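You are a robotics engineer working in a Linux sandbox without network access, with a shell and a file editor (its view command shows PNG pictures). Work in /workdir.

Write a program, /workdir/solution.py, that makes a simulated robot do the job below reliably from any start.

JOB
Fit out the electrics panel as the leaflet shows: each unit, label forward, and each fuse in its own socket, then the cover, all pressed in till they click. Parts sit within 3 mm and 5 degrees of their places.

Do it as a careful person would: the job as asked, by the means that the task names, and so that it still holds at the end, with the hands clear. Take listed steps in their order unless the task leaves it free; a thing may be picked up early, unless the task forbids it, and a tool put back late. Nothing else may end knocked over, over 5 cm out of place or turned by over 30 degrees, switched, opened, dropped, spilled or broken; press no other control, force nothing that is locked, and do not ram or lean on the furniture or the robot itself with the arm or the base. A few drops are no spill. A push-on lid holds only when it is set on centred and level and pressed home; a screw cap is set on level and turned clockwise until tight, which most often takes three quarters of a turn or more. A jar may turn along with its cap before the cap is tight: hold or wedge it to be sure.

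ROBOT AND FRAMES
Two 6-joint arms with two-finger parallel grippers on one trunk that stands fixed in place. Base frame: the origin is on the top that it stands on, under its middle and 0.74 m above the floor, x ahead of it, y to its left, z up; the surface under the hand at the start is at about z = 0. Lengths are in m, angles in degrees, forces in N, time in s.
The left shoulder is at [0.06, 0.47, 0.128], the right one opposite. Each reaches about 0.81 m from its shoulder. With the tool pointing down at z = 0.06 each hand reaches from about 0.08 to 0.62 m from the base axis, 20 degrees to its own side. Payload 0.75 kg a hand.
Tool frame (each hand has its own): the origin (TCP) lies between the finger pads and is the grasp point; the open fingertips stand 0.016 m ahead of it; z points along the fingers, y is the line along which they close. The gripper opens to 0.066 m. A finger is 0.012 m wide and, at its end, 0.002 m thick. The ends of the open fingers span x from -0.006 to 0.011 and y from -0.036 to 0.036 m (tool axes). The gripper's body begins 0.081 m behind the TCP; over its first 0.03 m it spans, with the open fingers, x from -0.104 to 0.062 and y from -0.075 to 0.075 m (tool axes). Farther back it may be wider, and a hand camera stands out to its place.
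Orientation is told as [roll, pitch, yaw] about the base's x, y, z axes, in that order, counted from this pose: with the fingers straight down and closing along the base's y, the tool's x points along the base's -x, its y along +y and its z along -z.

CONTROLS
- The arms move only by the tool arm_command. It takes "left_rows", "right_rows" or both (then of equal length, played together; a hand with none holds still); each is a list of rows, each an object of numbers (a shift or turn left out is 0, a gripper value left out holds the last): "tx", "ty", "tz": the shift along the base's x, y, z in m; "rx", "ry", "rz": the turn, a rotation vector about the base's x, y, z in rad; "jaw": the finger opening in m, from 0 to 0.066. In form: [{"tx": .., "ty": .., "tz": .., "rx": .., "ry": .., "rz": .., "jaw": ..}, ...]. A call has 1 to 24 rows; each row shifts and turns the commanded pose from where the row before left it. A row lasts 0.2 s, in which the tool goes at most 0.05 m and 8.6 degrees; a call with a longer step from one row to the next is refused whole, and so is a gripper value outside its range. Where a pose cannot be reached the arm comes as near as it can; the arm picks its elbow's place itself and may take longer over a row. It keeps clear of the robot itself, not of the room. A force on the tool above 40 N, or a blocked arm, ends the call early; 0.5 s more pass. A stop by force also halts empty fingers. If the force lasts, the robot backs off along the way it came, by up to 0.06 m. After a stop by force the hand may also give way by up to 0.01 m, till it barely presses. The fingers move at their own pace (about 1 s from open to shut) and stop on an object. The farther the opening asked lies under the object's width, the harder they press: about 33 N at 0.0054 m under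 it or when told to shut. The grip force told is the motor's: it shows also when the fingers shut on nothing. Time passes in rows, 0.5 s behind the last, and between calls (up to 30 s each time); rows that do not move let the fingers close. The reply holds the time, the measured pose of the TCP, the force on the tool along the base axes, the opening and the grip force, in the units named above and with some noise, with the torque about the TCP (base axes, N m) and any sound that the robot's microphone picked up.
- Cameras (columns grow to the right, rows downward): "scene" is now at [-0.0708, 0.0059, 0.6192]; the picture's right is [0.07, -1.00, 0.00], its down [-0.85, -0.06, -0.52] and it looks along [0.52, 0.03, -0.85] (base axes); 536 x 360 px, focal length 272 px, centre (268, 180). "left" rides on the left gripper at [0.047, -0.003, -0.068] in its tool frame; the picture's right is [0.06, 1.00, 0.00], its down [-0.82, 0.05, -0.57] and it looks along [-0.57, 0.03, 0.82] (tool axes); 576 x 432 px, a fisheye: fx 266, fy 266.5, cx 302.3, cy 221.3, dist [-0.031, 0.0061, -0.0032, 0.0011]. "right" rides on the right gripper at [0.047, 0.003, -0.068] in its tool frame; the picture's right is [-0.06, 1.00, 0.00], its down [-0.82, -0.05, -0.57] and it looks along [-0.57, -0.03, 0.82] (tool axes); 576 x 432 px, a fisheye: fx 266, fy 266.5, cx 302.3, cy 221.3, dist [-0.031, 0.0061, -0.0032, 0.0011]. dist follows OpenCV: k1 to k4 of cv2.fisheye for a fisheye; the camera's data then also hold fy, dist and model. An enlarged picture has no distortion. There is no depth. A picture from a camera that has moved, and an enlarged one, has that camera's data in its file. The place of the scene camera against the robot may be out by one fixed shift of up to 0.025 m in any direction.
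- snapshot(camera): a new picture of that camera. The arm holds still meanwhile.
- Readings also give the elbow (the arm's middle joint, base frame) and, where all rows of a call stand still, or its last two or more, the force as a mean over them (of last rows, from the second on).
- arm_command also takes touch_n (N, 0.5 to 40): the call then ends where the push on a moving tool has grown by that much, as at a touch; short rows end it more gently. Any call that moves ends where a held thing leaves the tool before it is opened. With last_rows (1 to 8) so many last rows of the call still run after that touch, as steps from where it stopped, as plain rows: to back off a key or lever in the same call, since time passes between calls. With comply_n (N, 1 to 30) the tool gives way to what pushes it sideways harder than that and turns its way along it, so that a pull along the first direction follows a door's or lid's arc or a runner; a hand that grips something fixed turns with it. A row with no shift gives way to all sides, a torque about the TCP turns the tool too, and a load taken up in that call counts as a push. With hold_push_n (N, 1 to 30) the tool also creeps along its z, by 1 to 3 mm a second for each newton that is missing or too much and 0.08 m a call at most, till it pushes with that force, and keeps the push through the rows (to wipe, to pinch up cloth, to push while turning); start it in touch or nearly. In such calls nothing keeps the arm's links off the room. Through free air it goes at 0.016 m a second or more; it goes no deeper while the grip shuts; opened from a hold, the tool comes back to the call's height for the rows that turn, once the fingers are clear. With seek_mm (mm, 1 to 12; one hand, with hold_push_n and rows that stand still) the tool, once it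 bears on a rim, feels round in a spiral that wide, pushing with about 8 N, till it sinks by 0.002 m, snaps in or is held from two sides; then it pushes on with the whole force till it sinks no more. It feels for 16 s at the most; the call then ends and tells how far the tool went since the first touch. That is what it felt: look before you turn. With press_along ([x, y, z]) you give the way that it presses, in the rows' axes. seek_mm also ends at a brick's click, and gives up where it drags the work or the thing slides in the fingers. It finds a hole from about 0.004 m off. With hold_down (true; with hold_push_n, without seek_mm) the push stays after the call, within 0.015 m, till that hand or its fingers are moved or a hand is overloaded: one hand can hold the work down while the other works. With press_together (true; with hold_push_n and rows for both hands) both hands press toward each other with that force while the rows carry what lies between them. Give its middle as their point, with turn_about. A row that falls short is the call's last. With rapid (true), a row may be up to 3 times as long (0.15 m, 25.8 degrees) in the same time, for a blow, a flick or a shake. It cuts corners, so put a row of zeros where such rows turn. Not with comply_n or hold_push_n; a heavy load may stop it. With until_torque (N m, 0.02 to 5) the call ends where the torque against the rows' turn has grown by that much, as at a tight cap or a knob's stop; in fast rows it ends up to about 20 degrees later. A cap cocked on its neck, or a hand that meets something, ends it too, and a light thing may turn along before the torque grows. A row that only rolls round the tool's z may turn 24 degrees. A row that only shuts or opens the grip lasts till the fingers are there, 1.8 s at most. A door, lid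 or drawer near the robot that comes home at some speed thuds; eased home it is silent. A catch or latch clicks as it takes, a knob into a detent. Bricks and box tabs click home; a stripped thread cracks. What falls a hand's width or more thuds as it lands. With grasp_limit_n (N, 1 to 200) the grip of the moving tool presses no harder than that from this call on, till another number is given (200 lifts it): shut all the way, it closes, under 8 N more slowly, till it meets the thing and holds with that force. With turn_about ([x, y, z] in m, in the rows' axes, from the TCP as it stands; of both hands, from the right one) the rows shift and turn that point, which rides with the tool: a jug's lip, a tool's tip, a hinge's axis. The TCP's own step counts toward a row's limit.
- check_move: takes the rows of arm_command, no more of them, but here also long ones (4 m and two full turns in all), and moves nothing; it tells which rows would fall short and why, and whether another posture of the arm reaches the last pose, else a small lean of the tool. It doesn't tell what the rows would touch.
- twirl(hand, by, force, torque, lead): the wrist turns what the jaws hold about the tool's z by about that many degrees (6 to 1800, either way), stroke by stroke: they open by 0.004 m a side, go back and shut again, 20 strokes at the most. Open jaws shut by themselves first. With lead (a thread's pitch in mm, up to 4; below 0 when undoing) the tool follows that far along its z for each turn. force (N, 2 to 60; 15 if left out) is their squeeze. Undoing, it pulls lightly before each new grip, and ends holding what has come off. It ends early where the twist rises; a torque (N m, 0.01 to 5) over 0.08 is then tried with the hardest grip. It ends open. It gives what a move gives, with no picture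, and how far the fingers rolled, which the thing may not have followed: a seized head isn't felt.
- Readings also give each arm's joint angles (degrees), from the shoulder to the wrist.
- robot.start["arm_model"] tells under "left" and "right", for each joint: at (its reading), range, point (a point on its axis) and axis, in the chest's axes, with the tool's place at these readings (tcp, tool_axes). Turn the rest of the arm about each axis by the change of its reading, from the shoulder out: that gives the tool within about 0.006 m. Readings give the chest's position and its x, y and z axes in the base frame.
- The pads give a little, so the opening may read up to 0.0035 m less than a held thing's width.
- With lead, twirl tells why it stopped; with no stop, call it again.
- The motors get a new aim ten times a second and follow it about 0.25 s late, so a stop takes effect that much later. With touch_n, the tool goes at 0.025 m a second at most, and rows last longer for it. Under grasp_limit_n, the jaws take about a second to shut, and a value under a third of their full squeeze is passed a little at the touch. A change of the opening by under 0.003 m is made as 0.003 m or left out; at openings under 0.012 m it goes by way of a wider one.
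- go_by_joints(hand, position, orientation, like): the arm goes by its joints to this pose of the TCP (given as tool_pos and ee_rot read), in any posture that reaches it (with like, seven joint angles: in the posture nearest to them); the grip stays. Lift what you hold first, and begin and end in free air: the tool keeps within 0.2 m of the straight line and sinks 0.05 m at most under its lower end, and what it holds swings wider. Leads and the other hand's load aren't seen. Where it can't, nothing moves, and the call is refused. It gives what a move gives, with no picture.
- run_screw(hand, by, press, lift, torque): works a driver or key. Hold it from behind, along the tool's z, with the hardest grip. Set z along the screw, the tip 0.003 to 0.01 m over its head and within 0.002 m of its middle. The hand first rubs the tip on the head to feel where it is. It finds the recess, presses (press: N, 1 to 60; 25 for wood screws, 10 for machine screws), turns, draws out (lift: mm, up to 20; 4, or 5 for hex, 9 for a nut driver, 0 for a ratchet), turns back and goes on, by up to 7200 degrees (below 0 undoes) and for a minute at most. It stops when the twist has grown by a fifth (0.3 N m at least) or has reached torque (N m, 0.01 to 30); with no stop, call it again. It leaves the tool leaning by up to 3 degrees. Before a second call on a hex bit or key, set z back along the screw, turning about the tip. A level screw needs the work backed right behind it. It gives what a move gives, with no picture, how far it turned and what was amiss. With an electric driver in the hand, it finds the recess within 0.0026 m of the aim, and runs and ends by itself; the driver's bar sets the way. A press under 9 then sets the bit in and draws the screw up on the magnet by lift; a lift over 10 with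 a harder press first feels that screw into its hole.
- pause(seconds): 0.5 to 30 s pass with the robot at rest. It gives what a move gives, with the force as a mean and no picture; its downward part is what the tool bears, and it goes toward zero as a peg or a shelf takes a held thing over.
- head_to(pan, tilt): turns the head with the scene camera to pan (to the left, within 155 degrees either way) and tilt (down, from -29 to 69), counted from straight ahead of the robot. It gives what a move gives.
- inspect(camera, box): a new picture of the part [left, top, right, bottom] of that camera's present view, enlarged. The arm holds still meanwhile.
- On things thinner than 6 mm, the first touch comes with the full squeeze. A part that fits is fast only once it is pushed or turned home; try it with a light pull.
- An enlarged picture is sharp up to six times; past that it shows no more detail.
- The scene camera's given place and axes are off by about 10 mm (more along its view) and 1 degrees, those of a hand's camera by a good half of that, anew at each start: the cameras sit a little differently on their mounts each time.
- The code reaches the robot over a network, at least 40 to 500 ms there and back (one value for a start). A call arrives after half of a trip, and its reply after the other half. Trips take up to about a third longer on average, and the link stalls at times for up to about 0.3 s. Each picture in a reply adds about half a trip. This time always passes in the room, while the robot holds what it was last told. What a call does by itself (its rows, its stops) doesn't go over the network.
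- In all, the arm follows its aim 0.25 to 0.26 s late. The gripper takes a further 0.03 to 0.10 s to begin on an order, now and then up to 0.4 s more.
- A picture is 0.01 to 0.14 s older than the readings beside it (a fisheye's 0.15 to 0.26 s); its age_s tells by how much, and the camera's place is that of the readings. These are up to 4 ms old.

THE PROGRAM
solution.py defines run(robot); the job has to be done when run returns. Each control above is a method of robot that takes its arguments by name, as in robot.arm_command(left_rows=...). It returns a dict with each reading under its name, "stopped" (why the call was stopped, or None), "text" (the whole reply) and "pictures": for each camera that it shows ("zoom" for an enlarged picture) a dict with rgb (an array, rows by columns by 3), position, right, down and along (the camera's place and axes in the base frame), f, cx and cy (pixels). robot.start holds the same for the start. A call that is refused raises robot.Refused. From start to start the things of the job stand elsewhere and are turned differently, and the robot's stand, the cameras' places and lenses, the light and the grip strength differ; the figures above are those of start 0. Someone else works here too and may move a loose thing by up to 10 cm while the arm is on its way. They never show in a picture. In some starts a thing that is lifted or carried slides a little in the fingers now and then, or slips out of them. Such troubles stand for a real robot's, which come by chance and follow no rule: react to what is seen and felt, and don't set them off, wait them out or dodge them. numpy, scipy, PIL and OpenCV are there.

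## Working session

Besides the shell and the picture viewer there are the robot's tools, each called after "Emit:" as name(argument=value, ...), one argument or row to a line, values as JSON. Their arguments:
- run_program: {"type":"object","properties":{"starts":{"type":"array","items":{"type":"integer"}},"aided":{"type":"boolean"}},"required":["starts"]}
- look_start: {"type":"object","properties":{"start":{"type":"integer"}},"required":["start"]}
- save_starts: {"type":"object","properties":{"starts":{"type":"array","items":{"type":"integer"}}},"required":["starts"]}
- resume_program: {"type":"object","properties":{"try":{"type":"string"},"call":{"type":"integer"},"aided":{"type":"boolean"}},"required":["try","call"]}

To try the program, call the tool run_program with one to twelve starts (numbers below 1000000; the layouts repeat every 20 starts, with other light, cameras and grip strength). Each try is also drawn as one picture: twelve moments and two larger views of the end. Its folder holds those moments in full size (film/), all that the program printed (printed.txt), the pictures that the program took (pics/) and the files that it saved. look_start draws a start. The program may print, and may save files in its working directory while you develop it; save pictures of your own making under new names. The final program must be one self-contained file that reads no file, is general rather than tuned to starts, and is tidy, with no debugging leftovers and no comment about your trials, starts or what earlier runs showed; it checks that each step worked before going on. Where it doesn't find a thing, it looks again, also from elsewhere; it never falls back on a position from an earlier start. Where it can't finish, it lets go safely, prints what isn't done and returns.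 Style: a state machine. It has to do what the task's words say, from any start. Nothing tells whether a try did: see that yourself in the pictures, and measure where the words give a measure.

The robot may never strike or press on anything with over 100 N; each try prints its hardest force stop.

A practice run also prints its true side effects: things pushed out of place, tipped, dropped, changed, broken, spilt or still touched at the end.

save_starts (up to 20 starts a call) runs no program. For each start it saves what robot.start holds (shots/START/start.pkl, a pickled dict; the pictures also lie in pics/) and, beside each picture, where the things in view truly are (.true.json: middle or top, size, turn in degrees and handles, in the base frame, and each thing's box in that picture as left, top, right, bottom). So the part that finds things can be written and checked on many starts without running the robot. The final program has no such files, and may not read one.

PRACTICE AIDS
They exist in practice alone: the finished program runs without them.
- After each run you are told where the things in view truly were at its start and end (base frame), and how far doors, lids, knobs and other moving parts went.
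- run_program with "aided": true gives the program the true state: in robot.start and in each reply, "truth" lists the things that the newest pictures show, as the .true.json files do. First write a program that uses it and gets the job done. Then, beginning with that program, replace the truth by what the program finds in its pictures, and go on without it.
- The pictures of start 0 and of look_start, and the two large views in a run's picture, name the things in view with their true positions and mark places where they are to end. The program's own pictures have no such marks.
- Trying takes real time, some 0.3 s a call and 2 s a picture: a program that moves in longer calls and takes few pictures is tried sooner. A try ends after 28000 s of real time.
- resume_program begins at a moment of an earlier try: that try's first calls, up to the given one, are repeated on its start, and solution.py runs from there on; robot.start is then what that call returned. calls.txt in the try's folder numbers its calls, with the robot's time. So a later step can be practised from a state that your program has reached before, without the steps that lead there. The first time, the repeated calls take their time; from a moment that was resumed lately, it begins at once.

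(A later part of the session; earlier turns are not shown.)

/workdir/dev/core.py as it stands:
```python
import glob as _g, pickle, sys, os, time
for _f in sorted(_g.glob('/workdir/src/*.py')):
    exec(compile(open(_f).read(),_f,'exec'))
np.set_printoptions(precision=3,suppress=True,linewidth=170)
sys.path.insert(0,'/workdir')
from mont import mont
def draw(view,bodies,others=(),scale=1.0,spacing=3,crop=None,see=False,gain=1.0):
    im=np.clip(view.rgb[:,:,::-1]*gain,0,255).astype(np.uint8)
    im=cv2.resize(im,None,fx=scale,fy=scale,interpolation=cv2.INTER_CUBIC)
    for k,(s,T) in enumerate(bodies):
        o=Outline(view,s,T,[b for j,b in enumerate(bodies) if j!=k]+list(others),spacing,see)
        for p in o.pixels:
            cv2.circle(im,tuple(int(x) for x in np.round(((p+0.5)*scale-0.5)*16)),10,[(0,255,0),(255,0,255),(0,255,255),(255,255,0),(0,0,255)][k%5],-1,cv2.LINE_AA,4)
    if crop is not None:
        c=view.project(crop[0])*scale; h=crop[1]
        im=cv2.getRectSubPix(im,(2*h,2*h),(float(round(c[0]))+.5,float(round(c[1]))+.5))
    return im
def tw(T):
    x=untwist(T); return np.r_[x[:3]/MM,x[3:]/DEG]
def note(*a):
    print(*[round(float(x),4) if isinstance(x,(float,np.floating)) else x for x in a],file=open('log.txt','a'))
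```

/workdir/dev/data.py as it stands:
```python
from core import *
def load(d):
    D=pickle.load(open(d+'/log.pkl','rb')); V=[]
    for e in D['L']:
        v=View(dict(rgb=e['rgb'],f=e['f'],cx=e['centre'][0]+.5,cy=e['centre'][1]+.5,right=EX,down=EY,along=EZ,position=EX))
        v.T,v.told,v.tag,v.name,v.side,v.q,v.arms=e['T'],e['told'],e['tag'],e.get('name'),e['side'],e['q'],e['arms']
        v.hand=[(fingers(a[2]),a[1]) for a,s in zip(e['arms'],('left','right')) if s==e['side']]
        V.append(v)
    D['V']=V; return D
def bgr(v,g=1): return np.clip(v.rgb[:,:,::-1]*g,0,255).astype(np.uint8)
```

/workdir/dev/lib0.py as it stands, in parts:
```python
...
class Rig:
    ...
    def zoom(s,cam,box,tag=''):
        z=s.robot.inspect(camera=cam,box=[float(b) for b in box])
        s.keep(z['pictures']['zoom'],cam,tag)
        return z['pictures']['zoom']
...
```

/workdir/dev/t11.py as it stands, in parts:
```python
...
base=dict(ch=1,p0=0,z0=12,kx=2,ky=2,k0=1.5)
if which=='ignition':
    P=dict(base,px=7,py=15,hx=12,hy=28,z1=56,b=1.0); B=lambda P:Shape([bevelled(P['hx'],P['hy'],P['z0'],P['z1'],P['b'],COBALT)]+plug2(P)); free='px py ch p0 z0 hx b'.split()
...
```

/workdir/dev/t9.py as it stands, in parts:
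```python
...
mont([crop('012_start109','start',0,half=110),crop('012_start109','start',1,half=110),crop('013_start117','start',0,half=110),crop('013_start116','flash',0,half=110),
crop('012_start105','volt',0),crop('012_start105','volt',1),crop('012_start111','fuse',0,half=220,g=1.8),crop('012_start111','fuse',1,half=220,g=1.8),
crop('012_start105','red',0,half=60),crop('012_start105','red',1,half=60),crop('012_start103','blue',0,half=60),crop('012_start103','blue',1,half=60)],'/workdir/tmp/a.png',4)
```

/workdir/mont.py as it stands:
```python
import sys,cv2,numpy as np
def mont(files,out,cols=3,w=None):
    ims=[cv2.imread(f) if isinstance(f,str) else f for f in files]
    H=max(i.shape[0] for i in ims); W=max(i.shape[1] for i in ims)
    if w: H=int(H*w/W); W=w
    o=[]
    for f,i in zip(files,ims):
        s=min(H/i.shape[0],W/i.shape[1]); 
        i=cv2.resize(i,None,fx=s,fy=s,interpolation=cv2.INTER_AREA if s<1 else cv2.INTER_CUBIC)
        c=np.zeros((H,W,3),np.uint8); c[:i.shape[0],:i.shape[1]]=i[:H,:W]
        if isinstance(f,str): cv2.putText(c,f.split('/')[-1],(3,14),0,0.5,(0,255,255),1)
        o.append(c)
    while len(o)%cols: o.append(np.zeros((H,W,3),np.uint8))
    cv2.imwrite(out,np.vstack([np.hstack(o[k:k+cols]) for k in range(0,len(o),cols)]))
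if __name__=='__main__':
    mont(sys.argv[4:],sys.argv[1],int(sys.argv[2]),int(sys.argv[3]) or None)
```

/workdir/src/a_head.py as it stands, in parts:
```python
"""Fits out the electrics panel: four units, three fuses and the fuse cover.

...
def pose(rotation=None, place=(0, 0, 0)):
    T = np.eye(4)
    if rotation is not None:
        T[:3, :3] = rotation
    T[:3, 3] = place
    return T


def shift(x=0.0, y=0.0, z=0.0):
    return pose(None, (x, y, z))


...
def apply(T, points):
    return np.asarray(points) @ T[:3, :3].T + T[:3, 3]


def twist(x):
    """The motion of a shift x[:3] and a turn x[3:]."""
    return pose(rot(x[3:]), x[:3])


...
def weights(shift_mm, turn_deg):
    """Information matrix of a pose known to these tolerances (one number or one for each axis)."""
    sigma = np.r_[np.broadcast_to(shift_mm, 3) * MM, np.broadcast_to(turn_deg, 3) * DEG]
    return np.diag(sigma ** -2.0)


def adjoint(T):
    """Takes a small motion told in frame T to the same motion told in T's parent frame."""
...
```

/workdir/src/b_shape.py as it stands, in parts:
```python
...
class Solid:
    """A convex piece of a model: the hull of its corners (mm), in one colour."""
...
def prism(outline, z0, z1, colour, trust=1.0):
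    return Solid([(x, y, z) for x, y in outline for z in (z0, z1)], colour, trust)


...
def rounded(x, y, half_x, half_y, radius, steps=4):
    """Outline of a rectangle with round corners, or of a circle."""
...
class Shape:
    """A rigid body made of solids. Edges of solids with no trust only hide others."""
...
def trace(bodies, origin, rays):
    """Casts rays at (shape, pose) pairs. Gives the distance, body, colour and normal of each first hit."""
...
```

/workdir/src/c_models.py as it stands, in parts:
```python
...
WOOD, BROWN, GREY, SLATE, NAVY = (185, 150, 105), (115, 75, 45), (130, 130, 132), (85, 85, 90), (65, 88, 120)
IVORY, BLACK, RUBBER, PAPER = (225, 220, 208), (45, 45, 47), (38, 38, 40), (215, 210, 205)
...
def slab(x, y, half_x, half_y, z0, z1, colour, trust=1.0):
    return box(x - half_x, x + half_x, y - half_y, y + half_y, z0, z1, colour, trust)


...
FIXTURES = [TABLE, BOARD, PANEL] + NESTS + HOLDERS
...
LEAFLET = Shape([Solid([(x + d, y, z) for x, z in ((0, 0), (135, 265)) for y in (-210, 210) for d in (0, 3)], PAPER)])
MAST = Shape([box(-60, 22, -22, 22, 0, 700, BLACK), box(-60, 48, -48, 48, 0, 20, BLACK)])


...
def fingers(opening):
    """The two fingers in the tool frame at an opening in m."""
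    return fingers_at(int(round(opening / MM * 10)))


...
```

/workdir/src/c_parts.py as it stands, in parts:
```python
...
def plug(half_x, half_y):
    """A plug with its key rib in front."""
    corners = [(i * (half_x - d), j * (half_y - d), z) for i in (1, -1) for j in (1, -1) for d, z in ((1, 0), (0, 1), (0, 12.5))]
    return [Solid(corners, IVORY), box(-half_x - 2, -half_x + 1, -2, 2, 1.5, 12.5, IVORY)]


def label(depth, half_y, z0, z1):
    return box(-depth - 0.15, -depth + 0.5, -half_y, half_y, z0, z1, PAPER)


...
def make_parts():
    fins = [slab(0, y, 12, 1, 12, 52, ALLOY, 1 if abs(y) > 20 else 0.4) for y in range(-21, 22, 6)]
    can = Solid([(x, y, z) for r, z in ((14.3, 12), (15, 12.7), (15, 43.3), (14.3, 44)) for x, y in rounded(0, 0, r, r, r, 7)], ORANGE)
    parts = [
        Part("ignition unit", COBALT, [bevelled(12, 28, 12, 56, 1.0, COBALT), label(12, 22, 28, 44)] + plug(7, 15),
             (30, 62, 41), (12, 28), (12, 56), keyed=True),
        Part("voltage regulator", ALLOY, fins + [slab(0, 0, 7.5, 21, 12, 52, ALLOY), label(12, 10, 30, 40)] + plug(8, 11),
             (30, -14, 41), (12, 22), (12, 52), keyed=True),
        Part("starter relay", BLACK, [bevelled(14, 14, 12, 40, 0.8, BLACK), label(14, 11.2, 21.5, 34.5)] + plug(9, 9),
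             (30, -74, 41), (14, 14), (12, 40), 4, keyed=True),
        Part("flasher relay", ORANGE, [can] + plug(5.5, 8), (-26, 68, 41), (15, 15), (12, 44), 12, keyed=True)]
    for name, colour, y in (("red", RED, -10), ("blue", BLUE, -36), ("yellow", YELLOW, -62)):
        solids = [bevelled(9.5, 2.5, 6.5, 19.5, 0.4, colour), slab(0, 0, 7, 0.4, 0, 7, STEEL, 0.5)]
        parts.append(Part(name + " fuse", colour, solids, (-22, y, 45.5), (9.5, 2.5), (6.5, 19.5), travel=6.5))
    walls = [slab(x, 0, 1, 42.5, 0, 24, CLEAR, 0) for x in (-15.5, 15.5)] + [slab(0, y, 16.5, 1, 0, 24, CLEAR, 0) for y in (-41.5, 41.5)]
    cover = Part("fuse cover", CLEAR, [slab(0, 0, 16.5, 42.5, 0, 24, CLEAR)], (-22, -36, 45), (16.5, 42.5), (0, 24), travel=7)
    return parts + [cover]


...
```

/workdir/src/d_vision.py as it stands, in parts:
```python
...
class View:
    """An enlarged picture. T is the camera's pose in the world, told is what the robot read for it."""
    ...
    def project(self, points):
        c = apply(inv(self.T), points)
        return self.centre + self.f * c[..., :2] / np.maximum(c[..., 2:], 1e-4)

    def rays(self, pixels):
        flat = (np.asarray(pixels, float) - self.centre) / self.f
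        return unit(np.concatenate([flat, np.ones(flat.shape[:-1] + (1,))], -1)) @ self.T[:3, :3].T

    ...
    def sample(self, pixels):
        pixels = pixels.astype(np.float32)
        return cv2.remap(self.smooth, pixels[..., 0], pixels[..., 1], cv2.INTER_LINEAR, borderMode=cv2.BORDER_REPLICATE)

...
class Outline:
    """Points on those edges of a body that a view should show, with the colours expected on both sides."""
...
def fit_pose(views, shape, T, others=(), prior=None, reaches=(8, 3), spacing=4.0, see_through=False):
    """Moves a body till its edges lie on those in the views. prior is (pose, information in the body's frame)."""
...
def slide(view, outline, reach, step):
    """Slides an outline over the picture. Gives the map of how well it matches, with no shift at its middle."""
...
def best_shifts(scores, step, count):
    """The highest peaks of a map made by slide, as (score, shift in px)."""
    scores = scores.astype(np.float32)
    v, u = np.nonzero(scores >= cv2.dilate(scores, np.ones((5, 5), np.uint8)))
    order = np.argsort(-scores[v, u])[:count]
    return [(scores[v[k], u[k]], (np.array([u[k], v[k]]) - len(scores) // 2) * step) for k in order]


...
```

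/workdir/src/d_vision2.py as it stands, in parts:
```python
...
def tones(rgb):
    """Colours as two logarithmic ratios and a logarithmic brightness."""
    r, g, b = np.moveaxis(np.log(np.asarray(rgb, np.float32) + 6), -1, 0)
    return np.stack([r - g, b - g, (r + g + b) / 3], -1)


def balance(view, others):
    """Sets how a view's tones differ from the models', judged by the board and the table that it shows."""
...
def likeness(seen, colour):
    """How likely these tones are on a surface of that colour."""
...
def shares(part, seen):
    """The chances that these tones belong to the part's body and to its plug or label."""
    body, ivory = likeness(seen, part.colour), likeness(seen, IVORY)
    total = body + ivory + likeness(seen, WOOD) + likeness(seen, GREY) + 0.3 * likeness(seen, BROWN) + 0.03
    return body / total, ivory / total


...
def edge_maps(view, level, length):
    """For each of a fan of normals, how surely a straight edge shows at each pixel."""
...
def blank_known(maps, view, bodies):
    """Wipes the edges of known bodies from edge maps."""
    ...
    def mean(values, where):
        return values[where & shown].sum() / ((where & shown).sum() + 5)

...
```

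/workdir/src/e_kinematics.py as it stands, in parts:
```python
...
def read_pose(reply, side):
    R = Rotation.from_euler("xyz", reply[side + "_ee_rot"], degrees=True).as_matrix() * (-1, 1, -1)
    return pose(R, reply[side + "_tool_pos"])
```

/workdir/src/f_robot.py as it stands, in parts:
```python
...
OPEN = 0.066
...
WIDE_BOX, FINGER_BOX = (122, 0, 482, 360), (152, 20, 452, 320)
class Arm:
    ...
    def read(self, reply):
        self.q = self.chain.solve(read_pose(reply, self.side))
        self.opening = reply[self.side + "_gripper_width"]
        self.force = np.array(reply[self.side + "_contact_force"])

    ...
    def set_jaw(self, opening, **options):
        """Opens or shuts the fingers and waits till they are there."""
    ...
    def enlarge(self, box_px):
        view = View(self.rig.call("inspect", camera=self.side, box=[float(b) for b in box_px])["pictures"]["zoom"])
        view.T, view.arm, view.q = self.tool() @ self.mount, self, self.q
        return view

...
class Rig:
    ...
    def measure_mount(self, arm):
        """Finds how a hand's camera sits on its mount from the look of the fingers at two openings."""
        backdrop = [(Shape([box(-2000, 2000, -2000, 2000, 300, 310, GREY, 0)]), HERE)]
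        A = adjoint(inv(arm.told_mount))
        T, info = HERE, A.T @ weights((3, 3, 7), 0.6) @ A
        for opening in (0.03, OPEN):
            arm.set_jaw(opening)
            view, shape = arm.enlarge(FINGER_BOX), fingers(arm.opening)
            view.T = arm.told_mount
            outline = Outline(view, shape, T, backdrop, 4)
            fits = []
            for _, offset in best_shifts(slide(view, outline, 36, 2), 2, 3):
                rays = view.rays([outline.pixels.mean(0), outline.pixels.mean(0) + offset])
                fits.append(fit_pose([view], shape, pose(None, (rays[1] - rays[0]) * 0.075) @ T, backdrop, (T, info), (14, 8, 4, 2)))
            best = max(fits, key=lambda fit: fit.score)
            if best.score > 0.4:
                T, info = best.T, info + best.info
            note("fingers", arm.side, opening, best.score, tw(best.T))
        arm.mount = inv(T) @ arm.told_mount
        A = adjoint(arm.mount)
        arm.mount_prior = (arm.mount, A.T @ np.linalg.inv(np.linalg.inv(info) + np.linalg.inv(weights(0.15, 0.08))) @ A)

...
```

```bash
cd /workdir && cat > dev/t12.py <<'E'
from core import *
import json,glob
backdrop = [(Shape([box(-2000, 2000, -2000, 2000, 300, 310, GREY, 0)]), HERE)]
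ims=[]
for run in ('012_start111','012_start101','012_start102'):
    S=pickle.load(open('/workdir/shots/0/start.pkl','rb'))
    tm=inv(read_pose(S,'left'))@View(S['pictures']['left']).told
    fs=[f for f in sorted(glob.glob(f'/workdir/runs/{run}/pics/*zoom.json')) if abs(json.load(open(f))['cy']-406)<25 and json.load(open(f))['f']<400][:2]
    j0=json.load(open(f'/workdir/runs/{run}/pics/000_left.json')); print({k:j0[k] for k in('f','cx','cy')})
    for f,op in zip(fs,(0.03,0.066)):
        j=json.load(open(f)); j['rgb']=cv2.imread(f[:-4]+'png')[:,:,::-1]; v=View(j); v.T=tm
        res=[]
        for d in (-2,-1,0,1,2,3):
            sh=fingers(op+d*MM); o=Outline(v,sh,HERE,backdrop,4); fits=[]
            for _,off in best_shifts(slide(v,o,50,2),2,4):
                r=v.rays([o.pixels.mean(0),o.pixels.mean(0)+off]); fits.append(fit_pose([v],sh,pose(None,(r[1]-r[0])*.075),backdrop,(HERE,weights(6,1)),(14,8,4,2)))
            b=max(fits,key=lambda f:f.score); res.append((b.score,d,b.T,sh)); print(run,op,d,round(b.score,2),tw(b.T))
        b=max(res,key=lambda r:r[0]); ims.append(draw(v,[(b[3],b[2])],backdrop,gain=2.5,spacing=8))
mont(ims,'/workdir/tmp/a.png',3)
E
cd dev; python t12.py
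```

```text
{'f': 266.0, 'cx': 302.3, 'cy': 221.3}
012_start111 0.03 -2 0.76 [ 0.132  2.161  6.466 -0.134 -0.336  0.22 ]
012_start111 0.03 -1 0.78 [-1.532  2.382 10.506 -0.109 -0.352  0.241]
012_start111 0.03 0 0.71 [ 0.844  0.659  3.511 -0.089 -0.398 -0.937]
012_start111 0.03 1 0.71 [-0.748  0.824  7.359 -0.065 -0.398 -0.934]
012_start111 0.03 2 0.68 [ 0.281  4.675  4.41   1.257 -0.51   3.276]
012_start111 0.03 3 0.65 [ 1.826  2.86  -0.527  0.56  -0.428  1.375]
012_start111 0.066 -2 0.73 [ 1.22  -0.737  1.835 -0.382 -0.446 -0.921]
012_start111 0.066 -1 0.72 [ 0.517 -0.707  3.558 -0.29  -0.432 -0.901]
012_start111 0.066 0 0.72 [-0.172 -0.674  5.246 -0.166 -0.39  -0.865]
012_start111 0.066 1 0.72 [-0.868 -0.626  6.932 -0.155 -0.391 -0.86 ]
012_start111 0.066 2 0.61 [ 2.091  2.707 -2.353  0.248 -0.364  0.735]
012_start111 0.066 3 0.61 [ 1.46   2.804 -0.867  0.294 -0.394  0.752]
{'f': 266.0, 'cx': 302.3, 'cy': 221.3}
012_start101 0.03 -2 0.7 [ 5.258  2.637  2.556 -0.543 -0.164 -0.061]
012_start101 0.03 -1 0.74 [ 3.75   2.918  6.598 -0.54  -0.189 -0.003]
012_start101 0.03 0 0.77 [ 2.261  3.195 10.577 -0.537 -0.221  0.058]
012_start101 0.03 1 0.73 [ 4.7    1.144  2.879 -0.55  -0.319 -1.151]
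012_start101 0.03 2 0.73 [ 3.317  1.342  6.538 -0.634 -0.399 -1.179]
012_start101 0.03 3 0.73 [ 1.965  1.538 10.123 -0.595 -0.388 -1.112]
012_start101 0.066 -2 0.87 [ 3.606  3.025  7.019 -0.338 -0.132  0.24 ]
012_start101 0.066 -1 0.88 [ 2.979  3.122  8.7   -0.341 -0.13   0.23 ]
012_start101 0.066 0 0.89 [ 2.35   3.217 10.387 -0.364 -0.147  0.215]
012_start101 0.066 1 0.73 [ 4.648 -0.348  2.357 -0.666 -0.267 -1.027]
012_start101 0.066 2 0.74 [ 4.05  -0.296  3.946 -0.654 -0.269 -1.03 ]
012_start101 0.066 3 0.74 [ 3.452 -0.238  5.528 -0.69  -0.287 -1.041]
{'f': 266.0, 'cx': 302.3, 'cy': 221.3}
012_start102 0.03 -2 0.68 [ 3.597  1.073 -5.678 -0.317  0.255 -0.287]
012_start102 0.03 -1 0.71 [ 2.034  1.256 -2.025 -0.314  0.219 -0.278]
012_start102 0.03 0 0.72 [ 0.448  1.438  1.658 -0.373  0.162 -0.323]
012_start102 0.03 1 0.72 [-1.113  1.641  5.329 -0.427  0.157 -0.322]
012_start102 0.03 2 0.71 [-2.7    1.837  9.028 -0.501  0.093 -0.337]
012_start102 0.03 3 0.66 [ 0.294 -0.566  0.208 -1.143  0.172 -2.655]
012_start102 0.066 -2 0.83 [ 1.713  1.307 -1.279 -0.468  0.281 -0.322]
012_start102 0.066 -1 0.85 [ 1.064  1.39   0.24  -0.444  0.267 -0.312]
012_start102 0.066 0 0.86 [ 0.415  1.473  1.749 -0.423  0.255 -0.296]
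012_start102 0.066 1 0.87 [-0.238  1.549  3.284 -0.43   0.25  -0.301]
012_start102 0.066 2 0.87 [-0.893  1.622  4.828 -0.43   0.24  -0.31 ]
012_start102 0.066 3 0.87 [-1.547  1.707  6.354 -0.424  0.229 -0.296]
```

View /workdir/tmp/a.png

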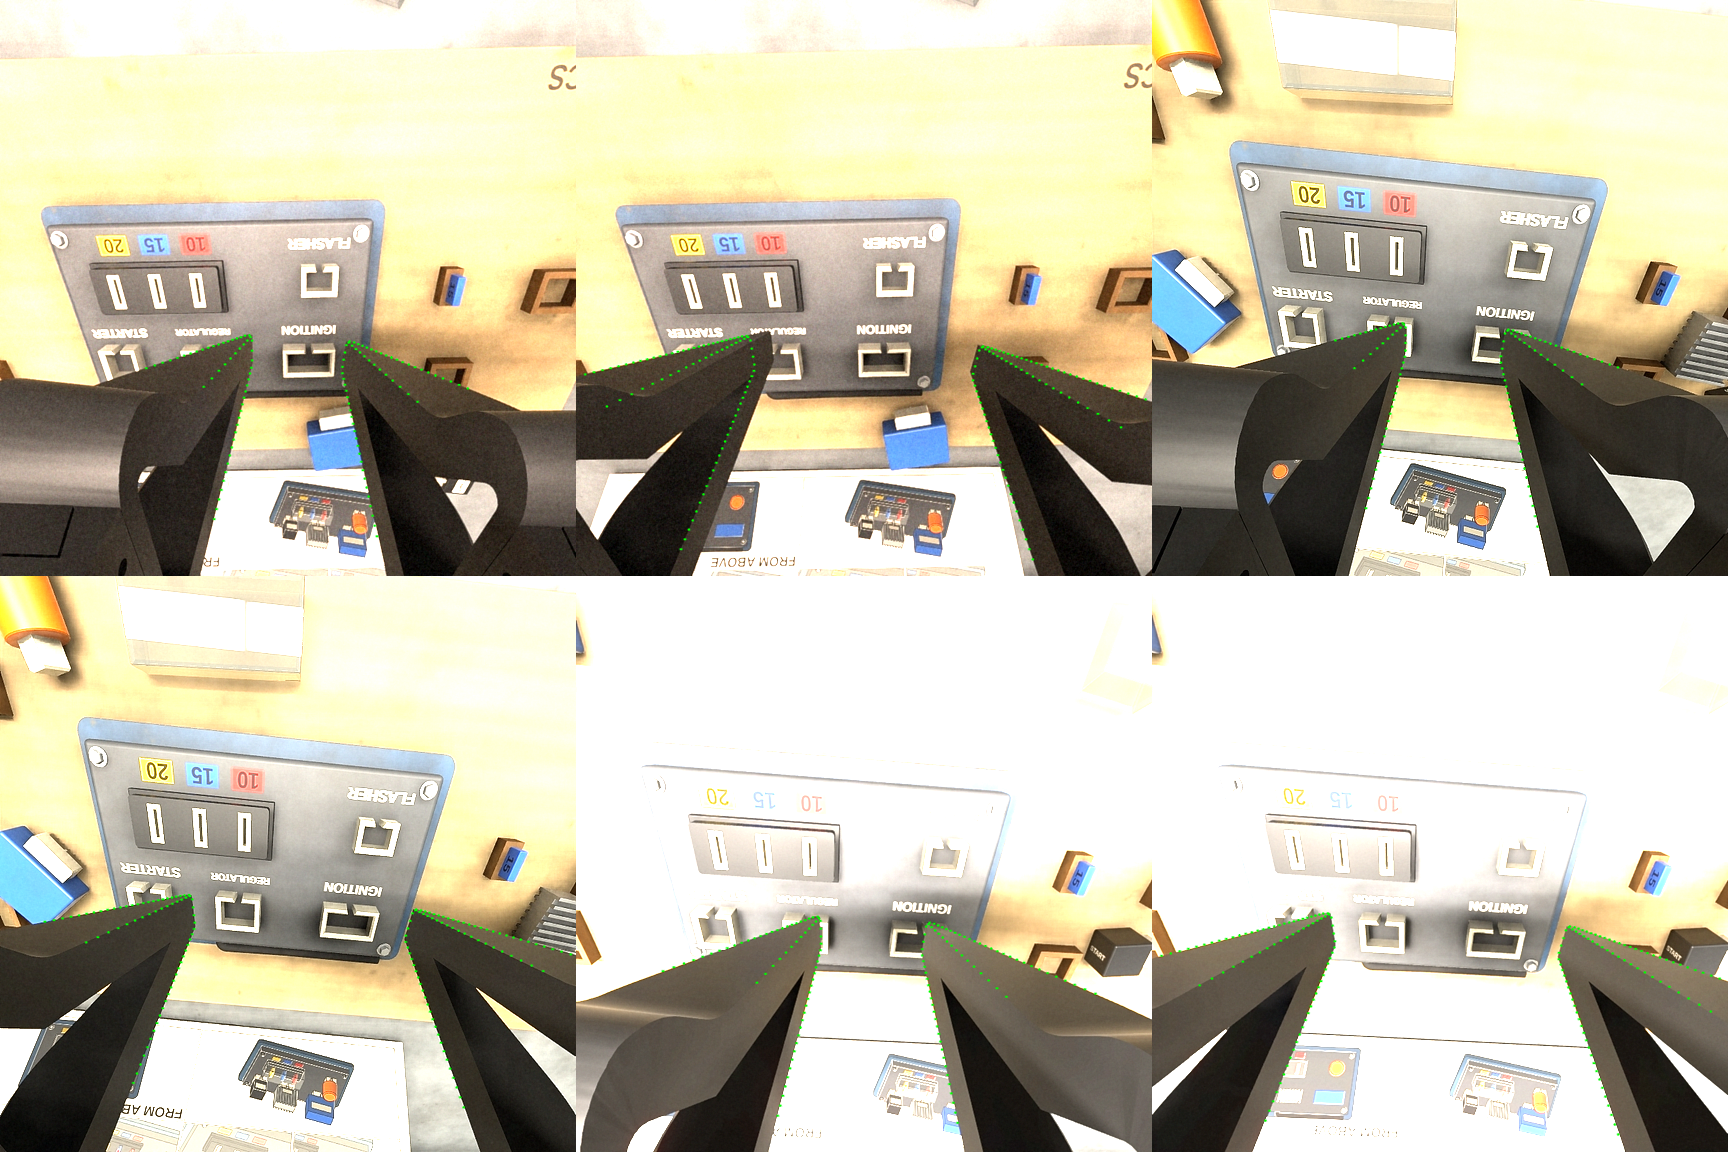

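```bash
cd /workdir && python - <<'E'
s=open('src/f_robot.py').read()
a=s.index('        backdrop = [(Shape'); b=s.index('        arm.mount = inv(T) @ arm.told_mount')
s=s[:a]+'''        backdrop = [(Shape([box(-2000, 2000, -2000, 2000, 300, 310, GREY, 0)]), HERE)]
        shots = []
        for opening in (0.03, OPEN):
            arm.set_jaw(opening)
            view = arm.enlarge(FINGER_BOX)
            view.T = arm.told_mount
            shots.append((view, fingers(arm.opening)))
        A = adjoint(inv(arm.told_mount))
        vague = A.T @ weights((4, 4, 9), 0.6) @ A
        candidates = []
        for depth in np.arange(-18, 19, 6) * MM:
            start = shift(*depth * view.T[:3, 2])
            outline = Outline(view, shots[1][1], start, backdrop, 4)
            for _, offset in best_shifts(slide(view, outline, 44, 2), 2, 3):
                rays = view.rays([outline.pixels.mean(0), outline.pixels.mean(0) + offset])
                wide = fit_pose([view], shots[1][1], shift(*(rays[1] - rays[0]) * 0.085) @ start, backdrop, (HERE, vague), (14, 8, 4, 2))
                narrow = fit_pose([shots[0][0]], shots[0][1], wide.T, backdrop, (wide.T, vague + wide.info), (4, 2))
                candidates.append((wide.score + narrow.score, narrow.T, vague + wide.info + narrow.info))
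        score, T, info = max(candidates, key=lambda c: c[0])
        note("fingers", arm.side, score, tw(T))
'''+s[b:]
open('src/f_robot.py','w').write(s)
s=open('src/c_parts.py').read()
s=s.replace("box(-half_x - 2, -half_x + 1, -2, 2, 1.5, 12.5, IVORY)","box(-half_x - 2.3, -half_x + 1, -1.5, 1.5, 1, 12.5, IVORY)")
s=s.replace("((1, 0), (0, 1), (0, 12.5))","((1, -0.2), (0, 0.8), (0, 12.5))")
s=s.replace("plug(7, 15)","plug(7.1, 15.1)").replace("plug(8, 11)","plug(8.1, 11.1)").replace("plug(9, 9)","plug(9.1, 9.1)").replace("plug(5.5, 8)","plug(5.6, 8.1)")
s=s.replace("12, 40, 0.8, BLACK), label(14, 11.2, 21.5, 34.5)","12, 40, 1.0, BLACK), label(14, 11.1, 22, 34.2)").replace("slab(0, 0, 7.5, 21,","slab(0, 0, 8, 21,").replace("slab(0, y, 12, 1, 12","slab(0, y, 12, 1.08, 12")
s=s.replace("((14.3, 12), (15, 12.7), (15, 43.3), (14.3, 44))","((15, 12), (15, 42), (13, 44))")
open('src/c_parts.py','w').write(s)
E
cat > dev/t13.py <<'E'
from data import *
import glob
runs=[r for r in sorted(glob.glob('/workdir/runs/01[023]_*')) if os.path.exists(r+'/log.pkl')]
ims=[]
for r in (runs[1],runs[10]):
    D=load(r)
    for v in D['V']:
        if v.tag in('tile','all','full'): ims.append(bgr(v))
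mont(ims,'/workdir/tmp/a.png',3)
E
cd dev; python t13.py
```

```text
(no output)
```

View /workdir/tmp/a.png

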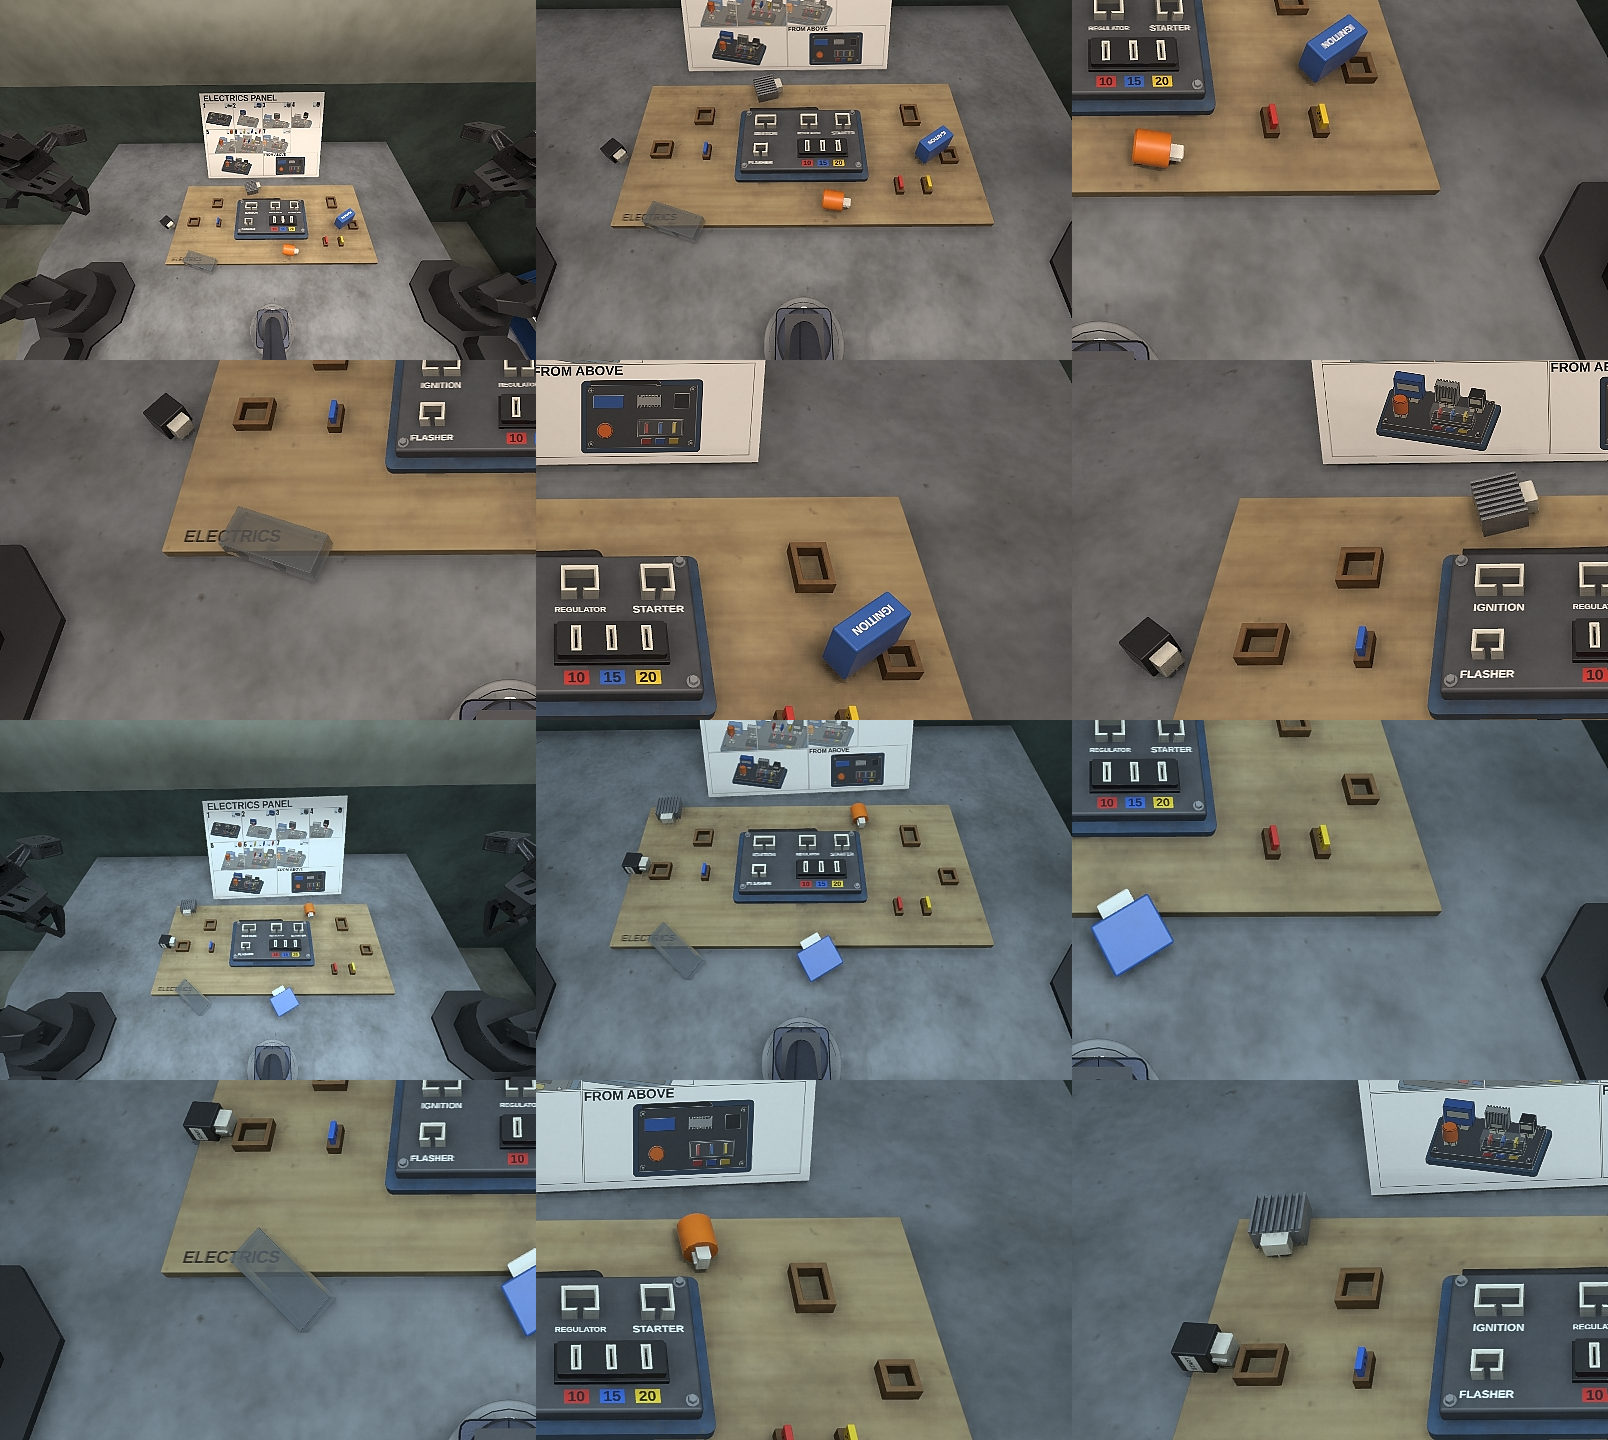

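```bash
cd /workdir && cat >> src/d_vision2.py <<'E'


def hints(part, views, known):
    """Places where a part may lie, the likeliest first. known starts with the fixtures."""
    found = []
    for view in views:
        if not hasattr(view, "ground"):
            pixels = np.mgrid[:view.size[1]:3, :view.size[0]:3][::-1].transpose(1, 2, 0)
            rays = view.rays(pixels)
            which = trace(known, view.T[:3, 3], rays.reshape(-1, 3))[1].reshape(rays.shape[:2])
            edges = blank_known(edge_maps(view, 1.2, 3), view, known).max(0)
            view.ground = (view.T[:3, 3] + rays * (0.02 - view.T[2, 3]) / rays[..., 2:], which,
                           tones(view.sample(pixels)) - view.cast, cv2.blur(edges, (3, 3))[::3, ::3])
        places, which, seen, edges = view.ground
        body, pale = shares(part, seen)
        plain = cv2.erode(((which == 0) | (which == 1)).astype(np.uint8), np.ones((3, 3), np.uint8))
        free = plain + 0.25 * (1 - plain) * ((which >= 0) & (which < len(FIXTURES)))
        table = cv2.dilate((which == 0).astype(np.uint8), np.ones((3, 3), np.uint8)) * likeness(tones(GREY), part.colour)
        cue = free * (body * (1 - table + 3 * np.maximum(edges - 0.15, 0)) + pale * edges * part.keyed)
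        size = 0.45 * part.radius * view.f / np.linalg.norm(places[60, 90] - view.T[:3, 3]) / 3
        cue = cv2.GaussianBlur(cue.astype(np.float32), (0, 0), size)
        peaks = cue >= cv2.dilate(cue, np.ones((5, 5), np.uint8))
        found += zip(cue[peaks], places[peaks])
    chosen = []
    for _, place in sorted(found, key=lambda f: -f[0])[:80]:
        if all(np.linalg.norm(place - other) > 0.6 * part.radius for other in chosen):
            chosen.append(place)
    return chosen
E
python - <<'E'
s=open('/workdir/src/c_models.py').read()
s=s.replace('''MAST = Shape([box(-60, 22, -22, 22, 0, 700, BLACK), box(-60, 48, -48, 48, 0, 20, BLACK)])
''','''TRUNK = [Shape([box(-60, 22, -22, 22, 0, 600, BLACK, 0), prism(rounded(0, 0, 50, 50, 50, 3), 0, 20, BLACK, 0)])] + [
    Shape([prism(rounded(60, y, 112, 112, 66, 1), 0, 20, BLACK, 0), prism(rounded(60, y, 72, 72, 72, 3), 0, 110, BLACK, 0)])
    for y in (-470, 470)]
''')
open('/workdir/src/c_models.py','w').write(s)
E
cat > dev/t14.py <<'E'
from data import *
import glob,re
from multiprocessing import Pool
runs=[r for r in sorted(glob.glob('/workdir/runs/01[23]_*')) if os.path.exists(r+'/log.pkl')]
def one(r):
    D=load(r); l=[x for x in open(r+'/log.txt') if x.startswith('leaflet')][0]; x=np.array(list(map(float,l.split('[')[1].split(']')[0].split())))
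    known=FIXTURES+[(LEAFLET,twist(x*np.r_[[MM]*3,[DEG]*3]))]+[(s,D['base']) for s in TRUNK]
    views=[v for v in D['V'] if v.tag=='tile']; full=[v for v in D['V'] if v.tag=='all'][0]; balance(full,known[2:])
    for v in views: v.cast=full.cast
    out=[]; t=time.time()
    for part in PARTS:
        p=apply(D['W'],D['truth'][part.name]['centre']); H=hints(part,views,known); e=views[0].T[:3,3]; p2=e+(p-e)*(e[2]-.02)/(e[2]-p[2])
        d=[np.linalg.norm(h-p2)/part.radius for h in H]; k=[i for i,x in enumerate(d) if x<0.55]
        out.append('%d(%.2f)'%(k[0],d[k[0]]) if k else 'none(%.2f)'%min(d))
        ps=pickle.load(open('/workdir/tmp/pose_%s_szoom.pkl'%{'i':'ignition','v':'volt','s':'start','f':'flash'}[part.name[0]],'rb')) if part.keyed else []
    print(r[-3:],*out,'%.1f'%(time.time()-t))
    im=bgr(full); 
    for k,h in enumerate(H[:5]): cv2.putText(im,str(k),tuple(full.project(h).astype(int)),0,.5,(0,0,255))
    pix=np.mgrid[:360,:536][::-1].reshape(2,-1).T; w=trace(known,full.T[:3,3],full.rays(pix))[1].reshape(360,536); im[(w!=np.roll(w,1,0))|(w!=np.roll(w,1,1))]=(0,255,0)
    return im
cv2.setNumThreads(1)
with Pool(2) as P: mont(P.map(one,runs)[:9],'/workdir/tmp/a.png',3)
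E
cd dev;export OMP_NUM_THREADS=1 OPENBLAS_NUM_THREADS=1; python t14.py
```

```text
101 10(0.44) none(5.54) none(9.01) none(5.87) none(9.00) none(10.92) none(9.04) none(3.23) 2.2
102 none(4.20) 0(0.27) none(3.18) none(8.50) none(16.32) none(6.32) none(25.40) none(2.59) 1.9
103 none(3.21) none(3.55) none(2.86) none(3.81) none(9.89) none(11.77) none(13.58) none(2.92) 2.1
111 none(5.36) none(5.32) none(7.77) 0(0.47) 0(0.10) none(15.63) 2(0.21) none(3.12) 1.9
112 none(4.43) none(2.16) none(3.63) none(1.75) none(9.55) none(11.06) none(9.56) none(5.71) 2.0
100 none(1.70) none(5.22) none(7.35) none(5.20) none(10.21) none(11.72) none(10.21) none(5.94) 2.0
113 none(1.80) none(5.96) none(8.51) none(3.76) none(9.61) none(11.66) none(9.59) none(4.74) 1.9
114 none(1.75) none(3.32) none(4.60) none(9.06) none(10.97) none(11.96) none(14.69) none(3.37) 2.0
115 none(5.19) none(4.94) none(0.92) none(4.37) none(30.22) none(10.51) none(33.52) none(1.15) 2.0
105 none(2.45) none(3.35) none(4.54) none(6.49) none(11.51) none(12.51) none(9.39) none(4.17) 2.1
106 none(1.29) none(7.86) none(8.05) none(3.60) none(10.28) none(11.68) none(10.26) none(6.30) 1.8
107 none(2.23) none(5.70) none(7.68) none(2.83) none(9.82) none(11.98) none(9.82) none(5.42) 2.1
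108 none(3.75) none(3.57) none(6.52) none(3.92) none(9.50) none(11.70) none(9.45) none(4.30) 2.1
109 none(2.10) none(6.10) none(3.97) none(2.62) none(9.63) none(11.33) none(10.87) none(4.26) 1.9
110 none(5.29) none(5.05) none(6.01) none(1.95) none(9.87) none(11.75) none(10.39) none(5.62) 2.0
116 none(1.87) none(4.98) none(10.90) none(8.80) none(10.04) none(11.94) none(9.98) none(5.53) 2.0
117 none(1.74) none(4.63) none(7.65) 0(0.45) 0(0.30) none(25.30) 1(0.36) none(5.28) 2.1
118 0(0.32) 0(0.16) 1(0.21) 0(0.18) 1(0.29) 11(0.39) 3(0.29) 1(0.14) 1.9
119 none(1.51) none(5.26) none(2.16) none(6.91) none(10.23) none(11.71) none(10.90) none(5.15) 2.0
```

```bash
cd /workdir && python - <<'E'
s=open('/workdir/src/c_models.py').read()
s=s.replace('''TRUNK = [Shape([box(-60, 22, -22, 22, 0, 600, BLACK, 0), prism(rounded(0, 0, 50, 50, 50, 3), 0, 20, BLACK, 0)])] + [
''','''MAST = Solid([(x, y, z) for x, z in ((-100, 0), (22, 0), (22, 130), (-42, 560), (-100, 560)) for y in (-22, 22)], BLACK, 0)
TRUNK = [Shape([MAST, prism(rounded(0, 0, 50, 50, 50, 3), 0, 20, BLACK, 0)])] + [
''')
open('/workdir/src/c_models.py','w').write(s)
E
cd dev;export OMP_NUM_THREADS=1 OPENBLAS_NUM_THREADS=1; python t14.py; python -c "
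from data import *
ims=[]
for r in ('012_start101','012_start102'):
  D=load('/workdir/runs/'+r); v=[v for v in D['V'] if v.tag=='mast'][0]; im=bgr(v,1.5)
  pix=np.mgrid[:576,:576][::-1].reshape(2,-1).T; w=trace([(s,D['base']) for s in TRUNK],v.T[:3,3],v.rays(pix))[1].reshape(576,576); im[(w!=np.roll(w,1,0))|(w!=np.roll(w,1,1))]=(0,255,0); ims.append(im)
a=cv2.imread('/workdir/tmp/a.png'); b=np.hstack(ims); b=np.hstack([b,np.zeros((576,a.shape[1]-b.shape[1],3),np.uint8)]); cv2.imwrite('/workdir/tmp/a.png',np.vstack([a[:720],b]))"
```

```text
105 none(0.78) 35(0.15) 1(0.50) 0(0.32) none(1.04) 3(0.24) 2(0.43) 48(0.23) 1.8
106 0(0.14) 1(0.27) 1(0.38) 0(0.42) none(0.95) 17(0.27) none(0.74) 0(0.41) 1.7
107 none(0.59) 0(0.39) 2(0.22) 0(0.32) 2(0.32) 11(0.21) 2(0.32) 1(0.05) 1.7
111 0(0.26) 0(0.31) 0(0.39) 0(0.47) 2(0.10) 12(0.14) 2(0.21) none(0.91) 1.9
112 0(0.16) 0(0.08) 1(0.52) 0(0.17) 1(0.18) 11(0.26) 2(0.27) 1(0.06) 1.8
100 0(0.21) 0(0.19) 1(0.36) 0(0.42) 2(0.06) none(0.73) 2(0.13) 1(0.14) 1.8
116 0(0.36) 0(0.29) 0(0.26) 0(0.28) 5(0.05) 19(0.12) 1(0.14) 3(0.16) 1.9
117 0(0.28) 0(0.22) 1(0.46) 0(0.45) 4(0.30) 15(0.09) 2(0.36) 1(0.47) 1.8
118 0(0.32) 0(0.16) 1(0.21) 0(0.18) 1(0.29) 11(0.39) 3(0.29) 1(0.14) 1.8
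119 0(0.14) 0(0.17) 1(0.54) 0(0.17) 1(0.09) none(0.65) 1(0.09) 1(0.30) 1.7Traceback (most recent call last):
  File "<string>", line 5, in <module>
    D=load('/workdir/runs/'+r); v=[v for v in D['V'] if v.tag=='mast'][0]; im=bgr(v,1.5)
                                  ~~~~~~~~~~~~~~~~~~~~~~~~~~~~~~~~~~~~^^^
IndexError: list index out of range
```

View /workdir/tmp/a.png

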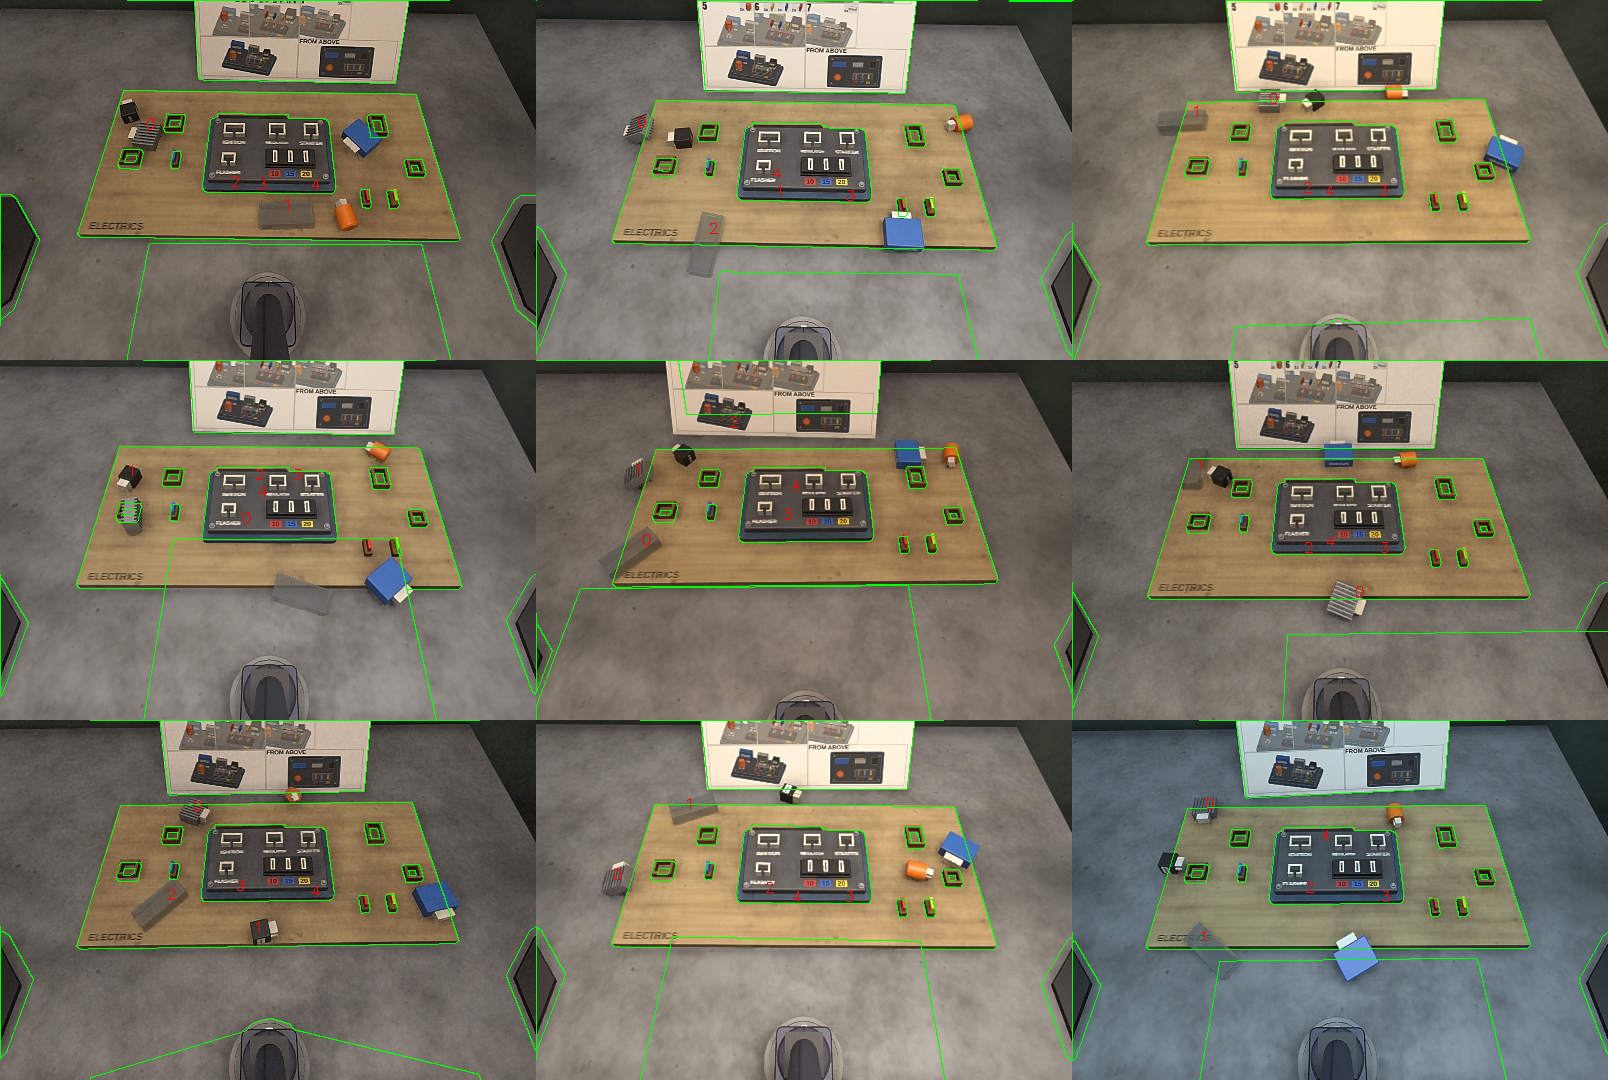

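```bash
cd /workdir && python - <<'E'
s=open('/workdir/src/c_models.py').read()
s=s.replace("(22, 130), (-42, 560), (-100, 560))","(22, 130), (-10, 340), (-100, 340))")
open('/workdir/src/c_models.py','w').write(s)
E
cat > dev/t15.py <<'E'
from data import *
ims=[]
for r in('012_start111','013_start113','012_start105'):
    D=load('/workdir/runs/'+r); p=apply(D['W'],D['truth']['fuse cover']['centre'])
    v=max([v for v in D['V'] if v.tag=='tile'],key=lambda v:-np.abs(v.project(p)/v.size-.5).max())
    ims.append(bgr(v))
    for lev,L in((1.2,3),(0.8,5)):
        e=blank_known(edge_maps(v,lev,L),v,FIXTURES).max(0); ims.append(cv2.cvtColor((e*255).astype(np.uint8),cv2.COLOR_GRAY2BGR))
mont(ims,'/workdir/tmp/a.png',3)
E
cd dev; python t15.py
```

```text
(no output)
```

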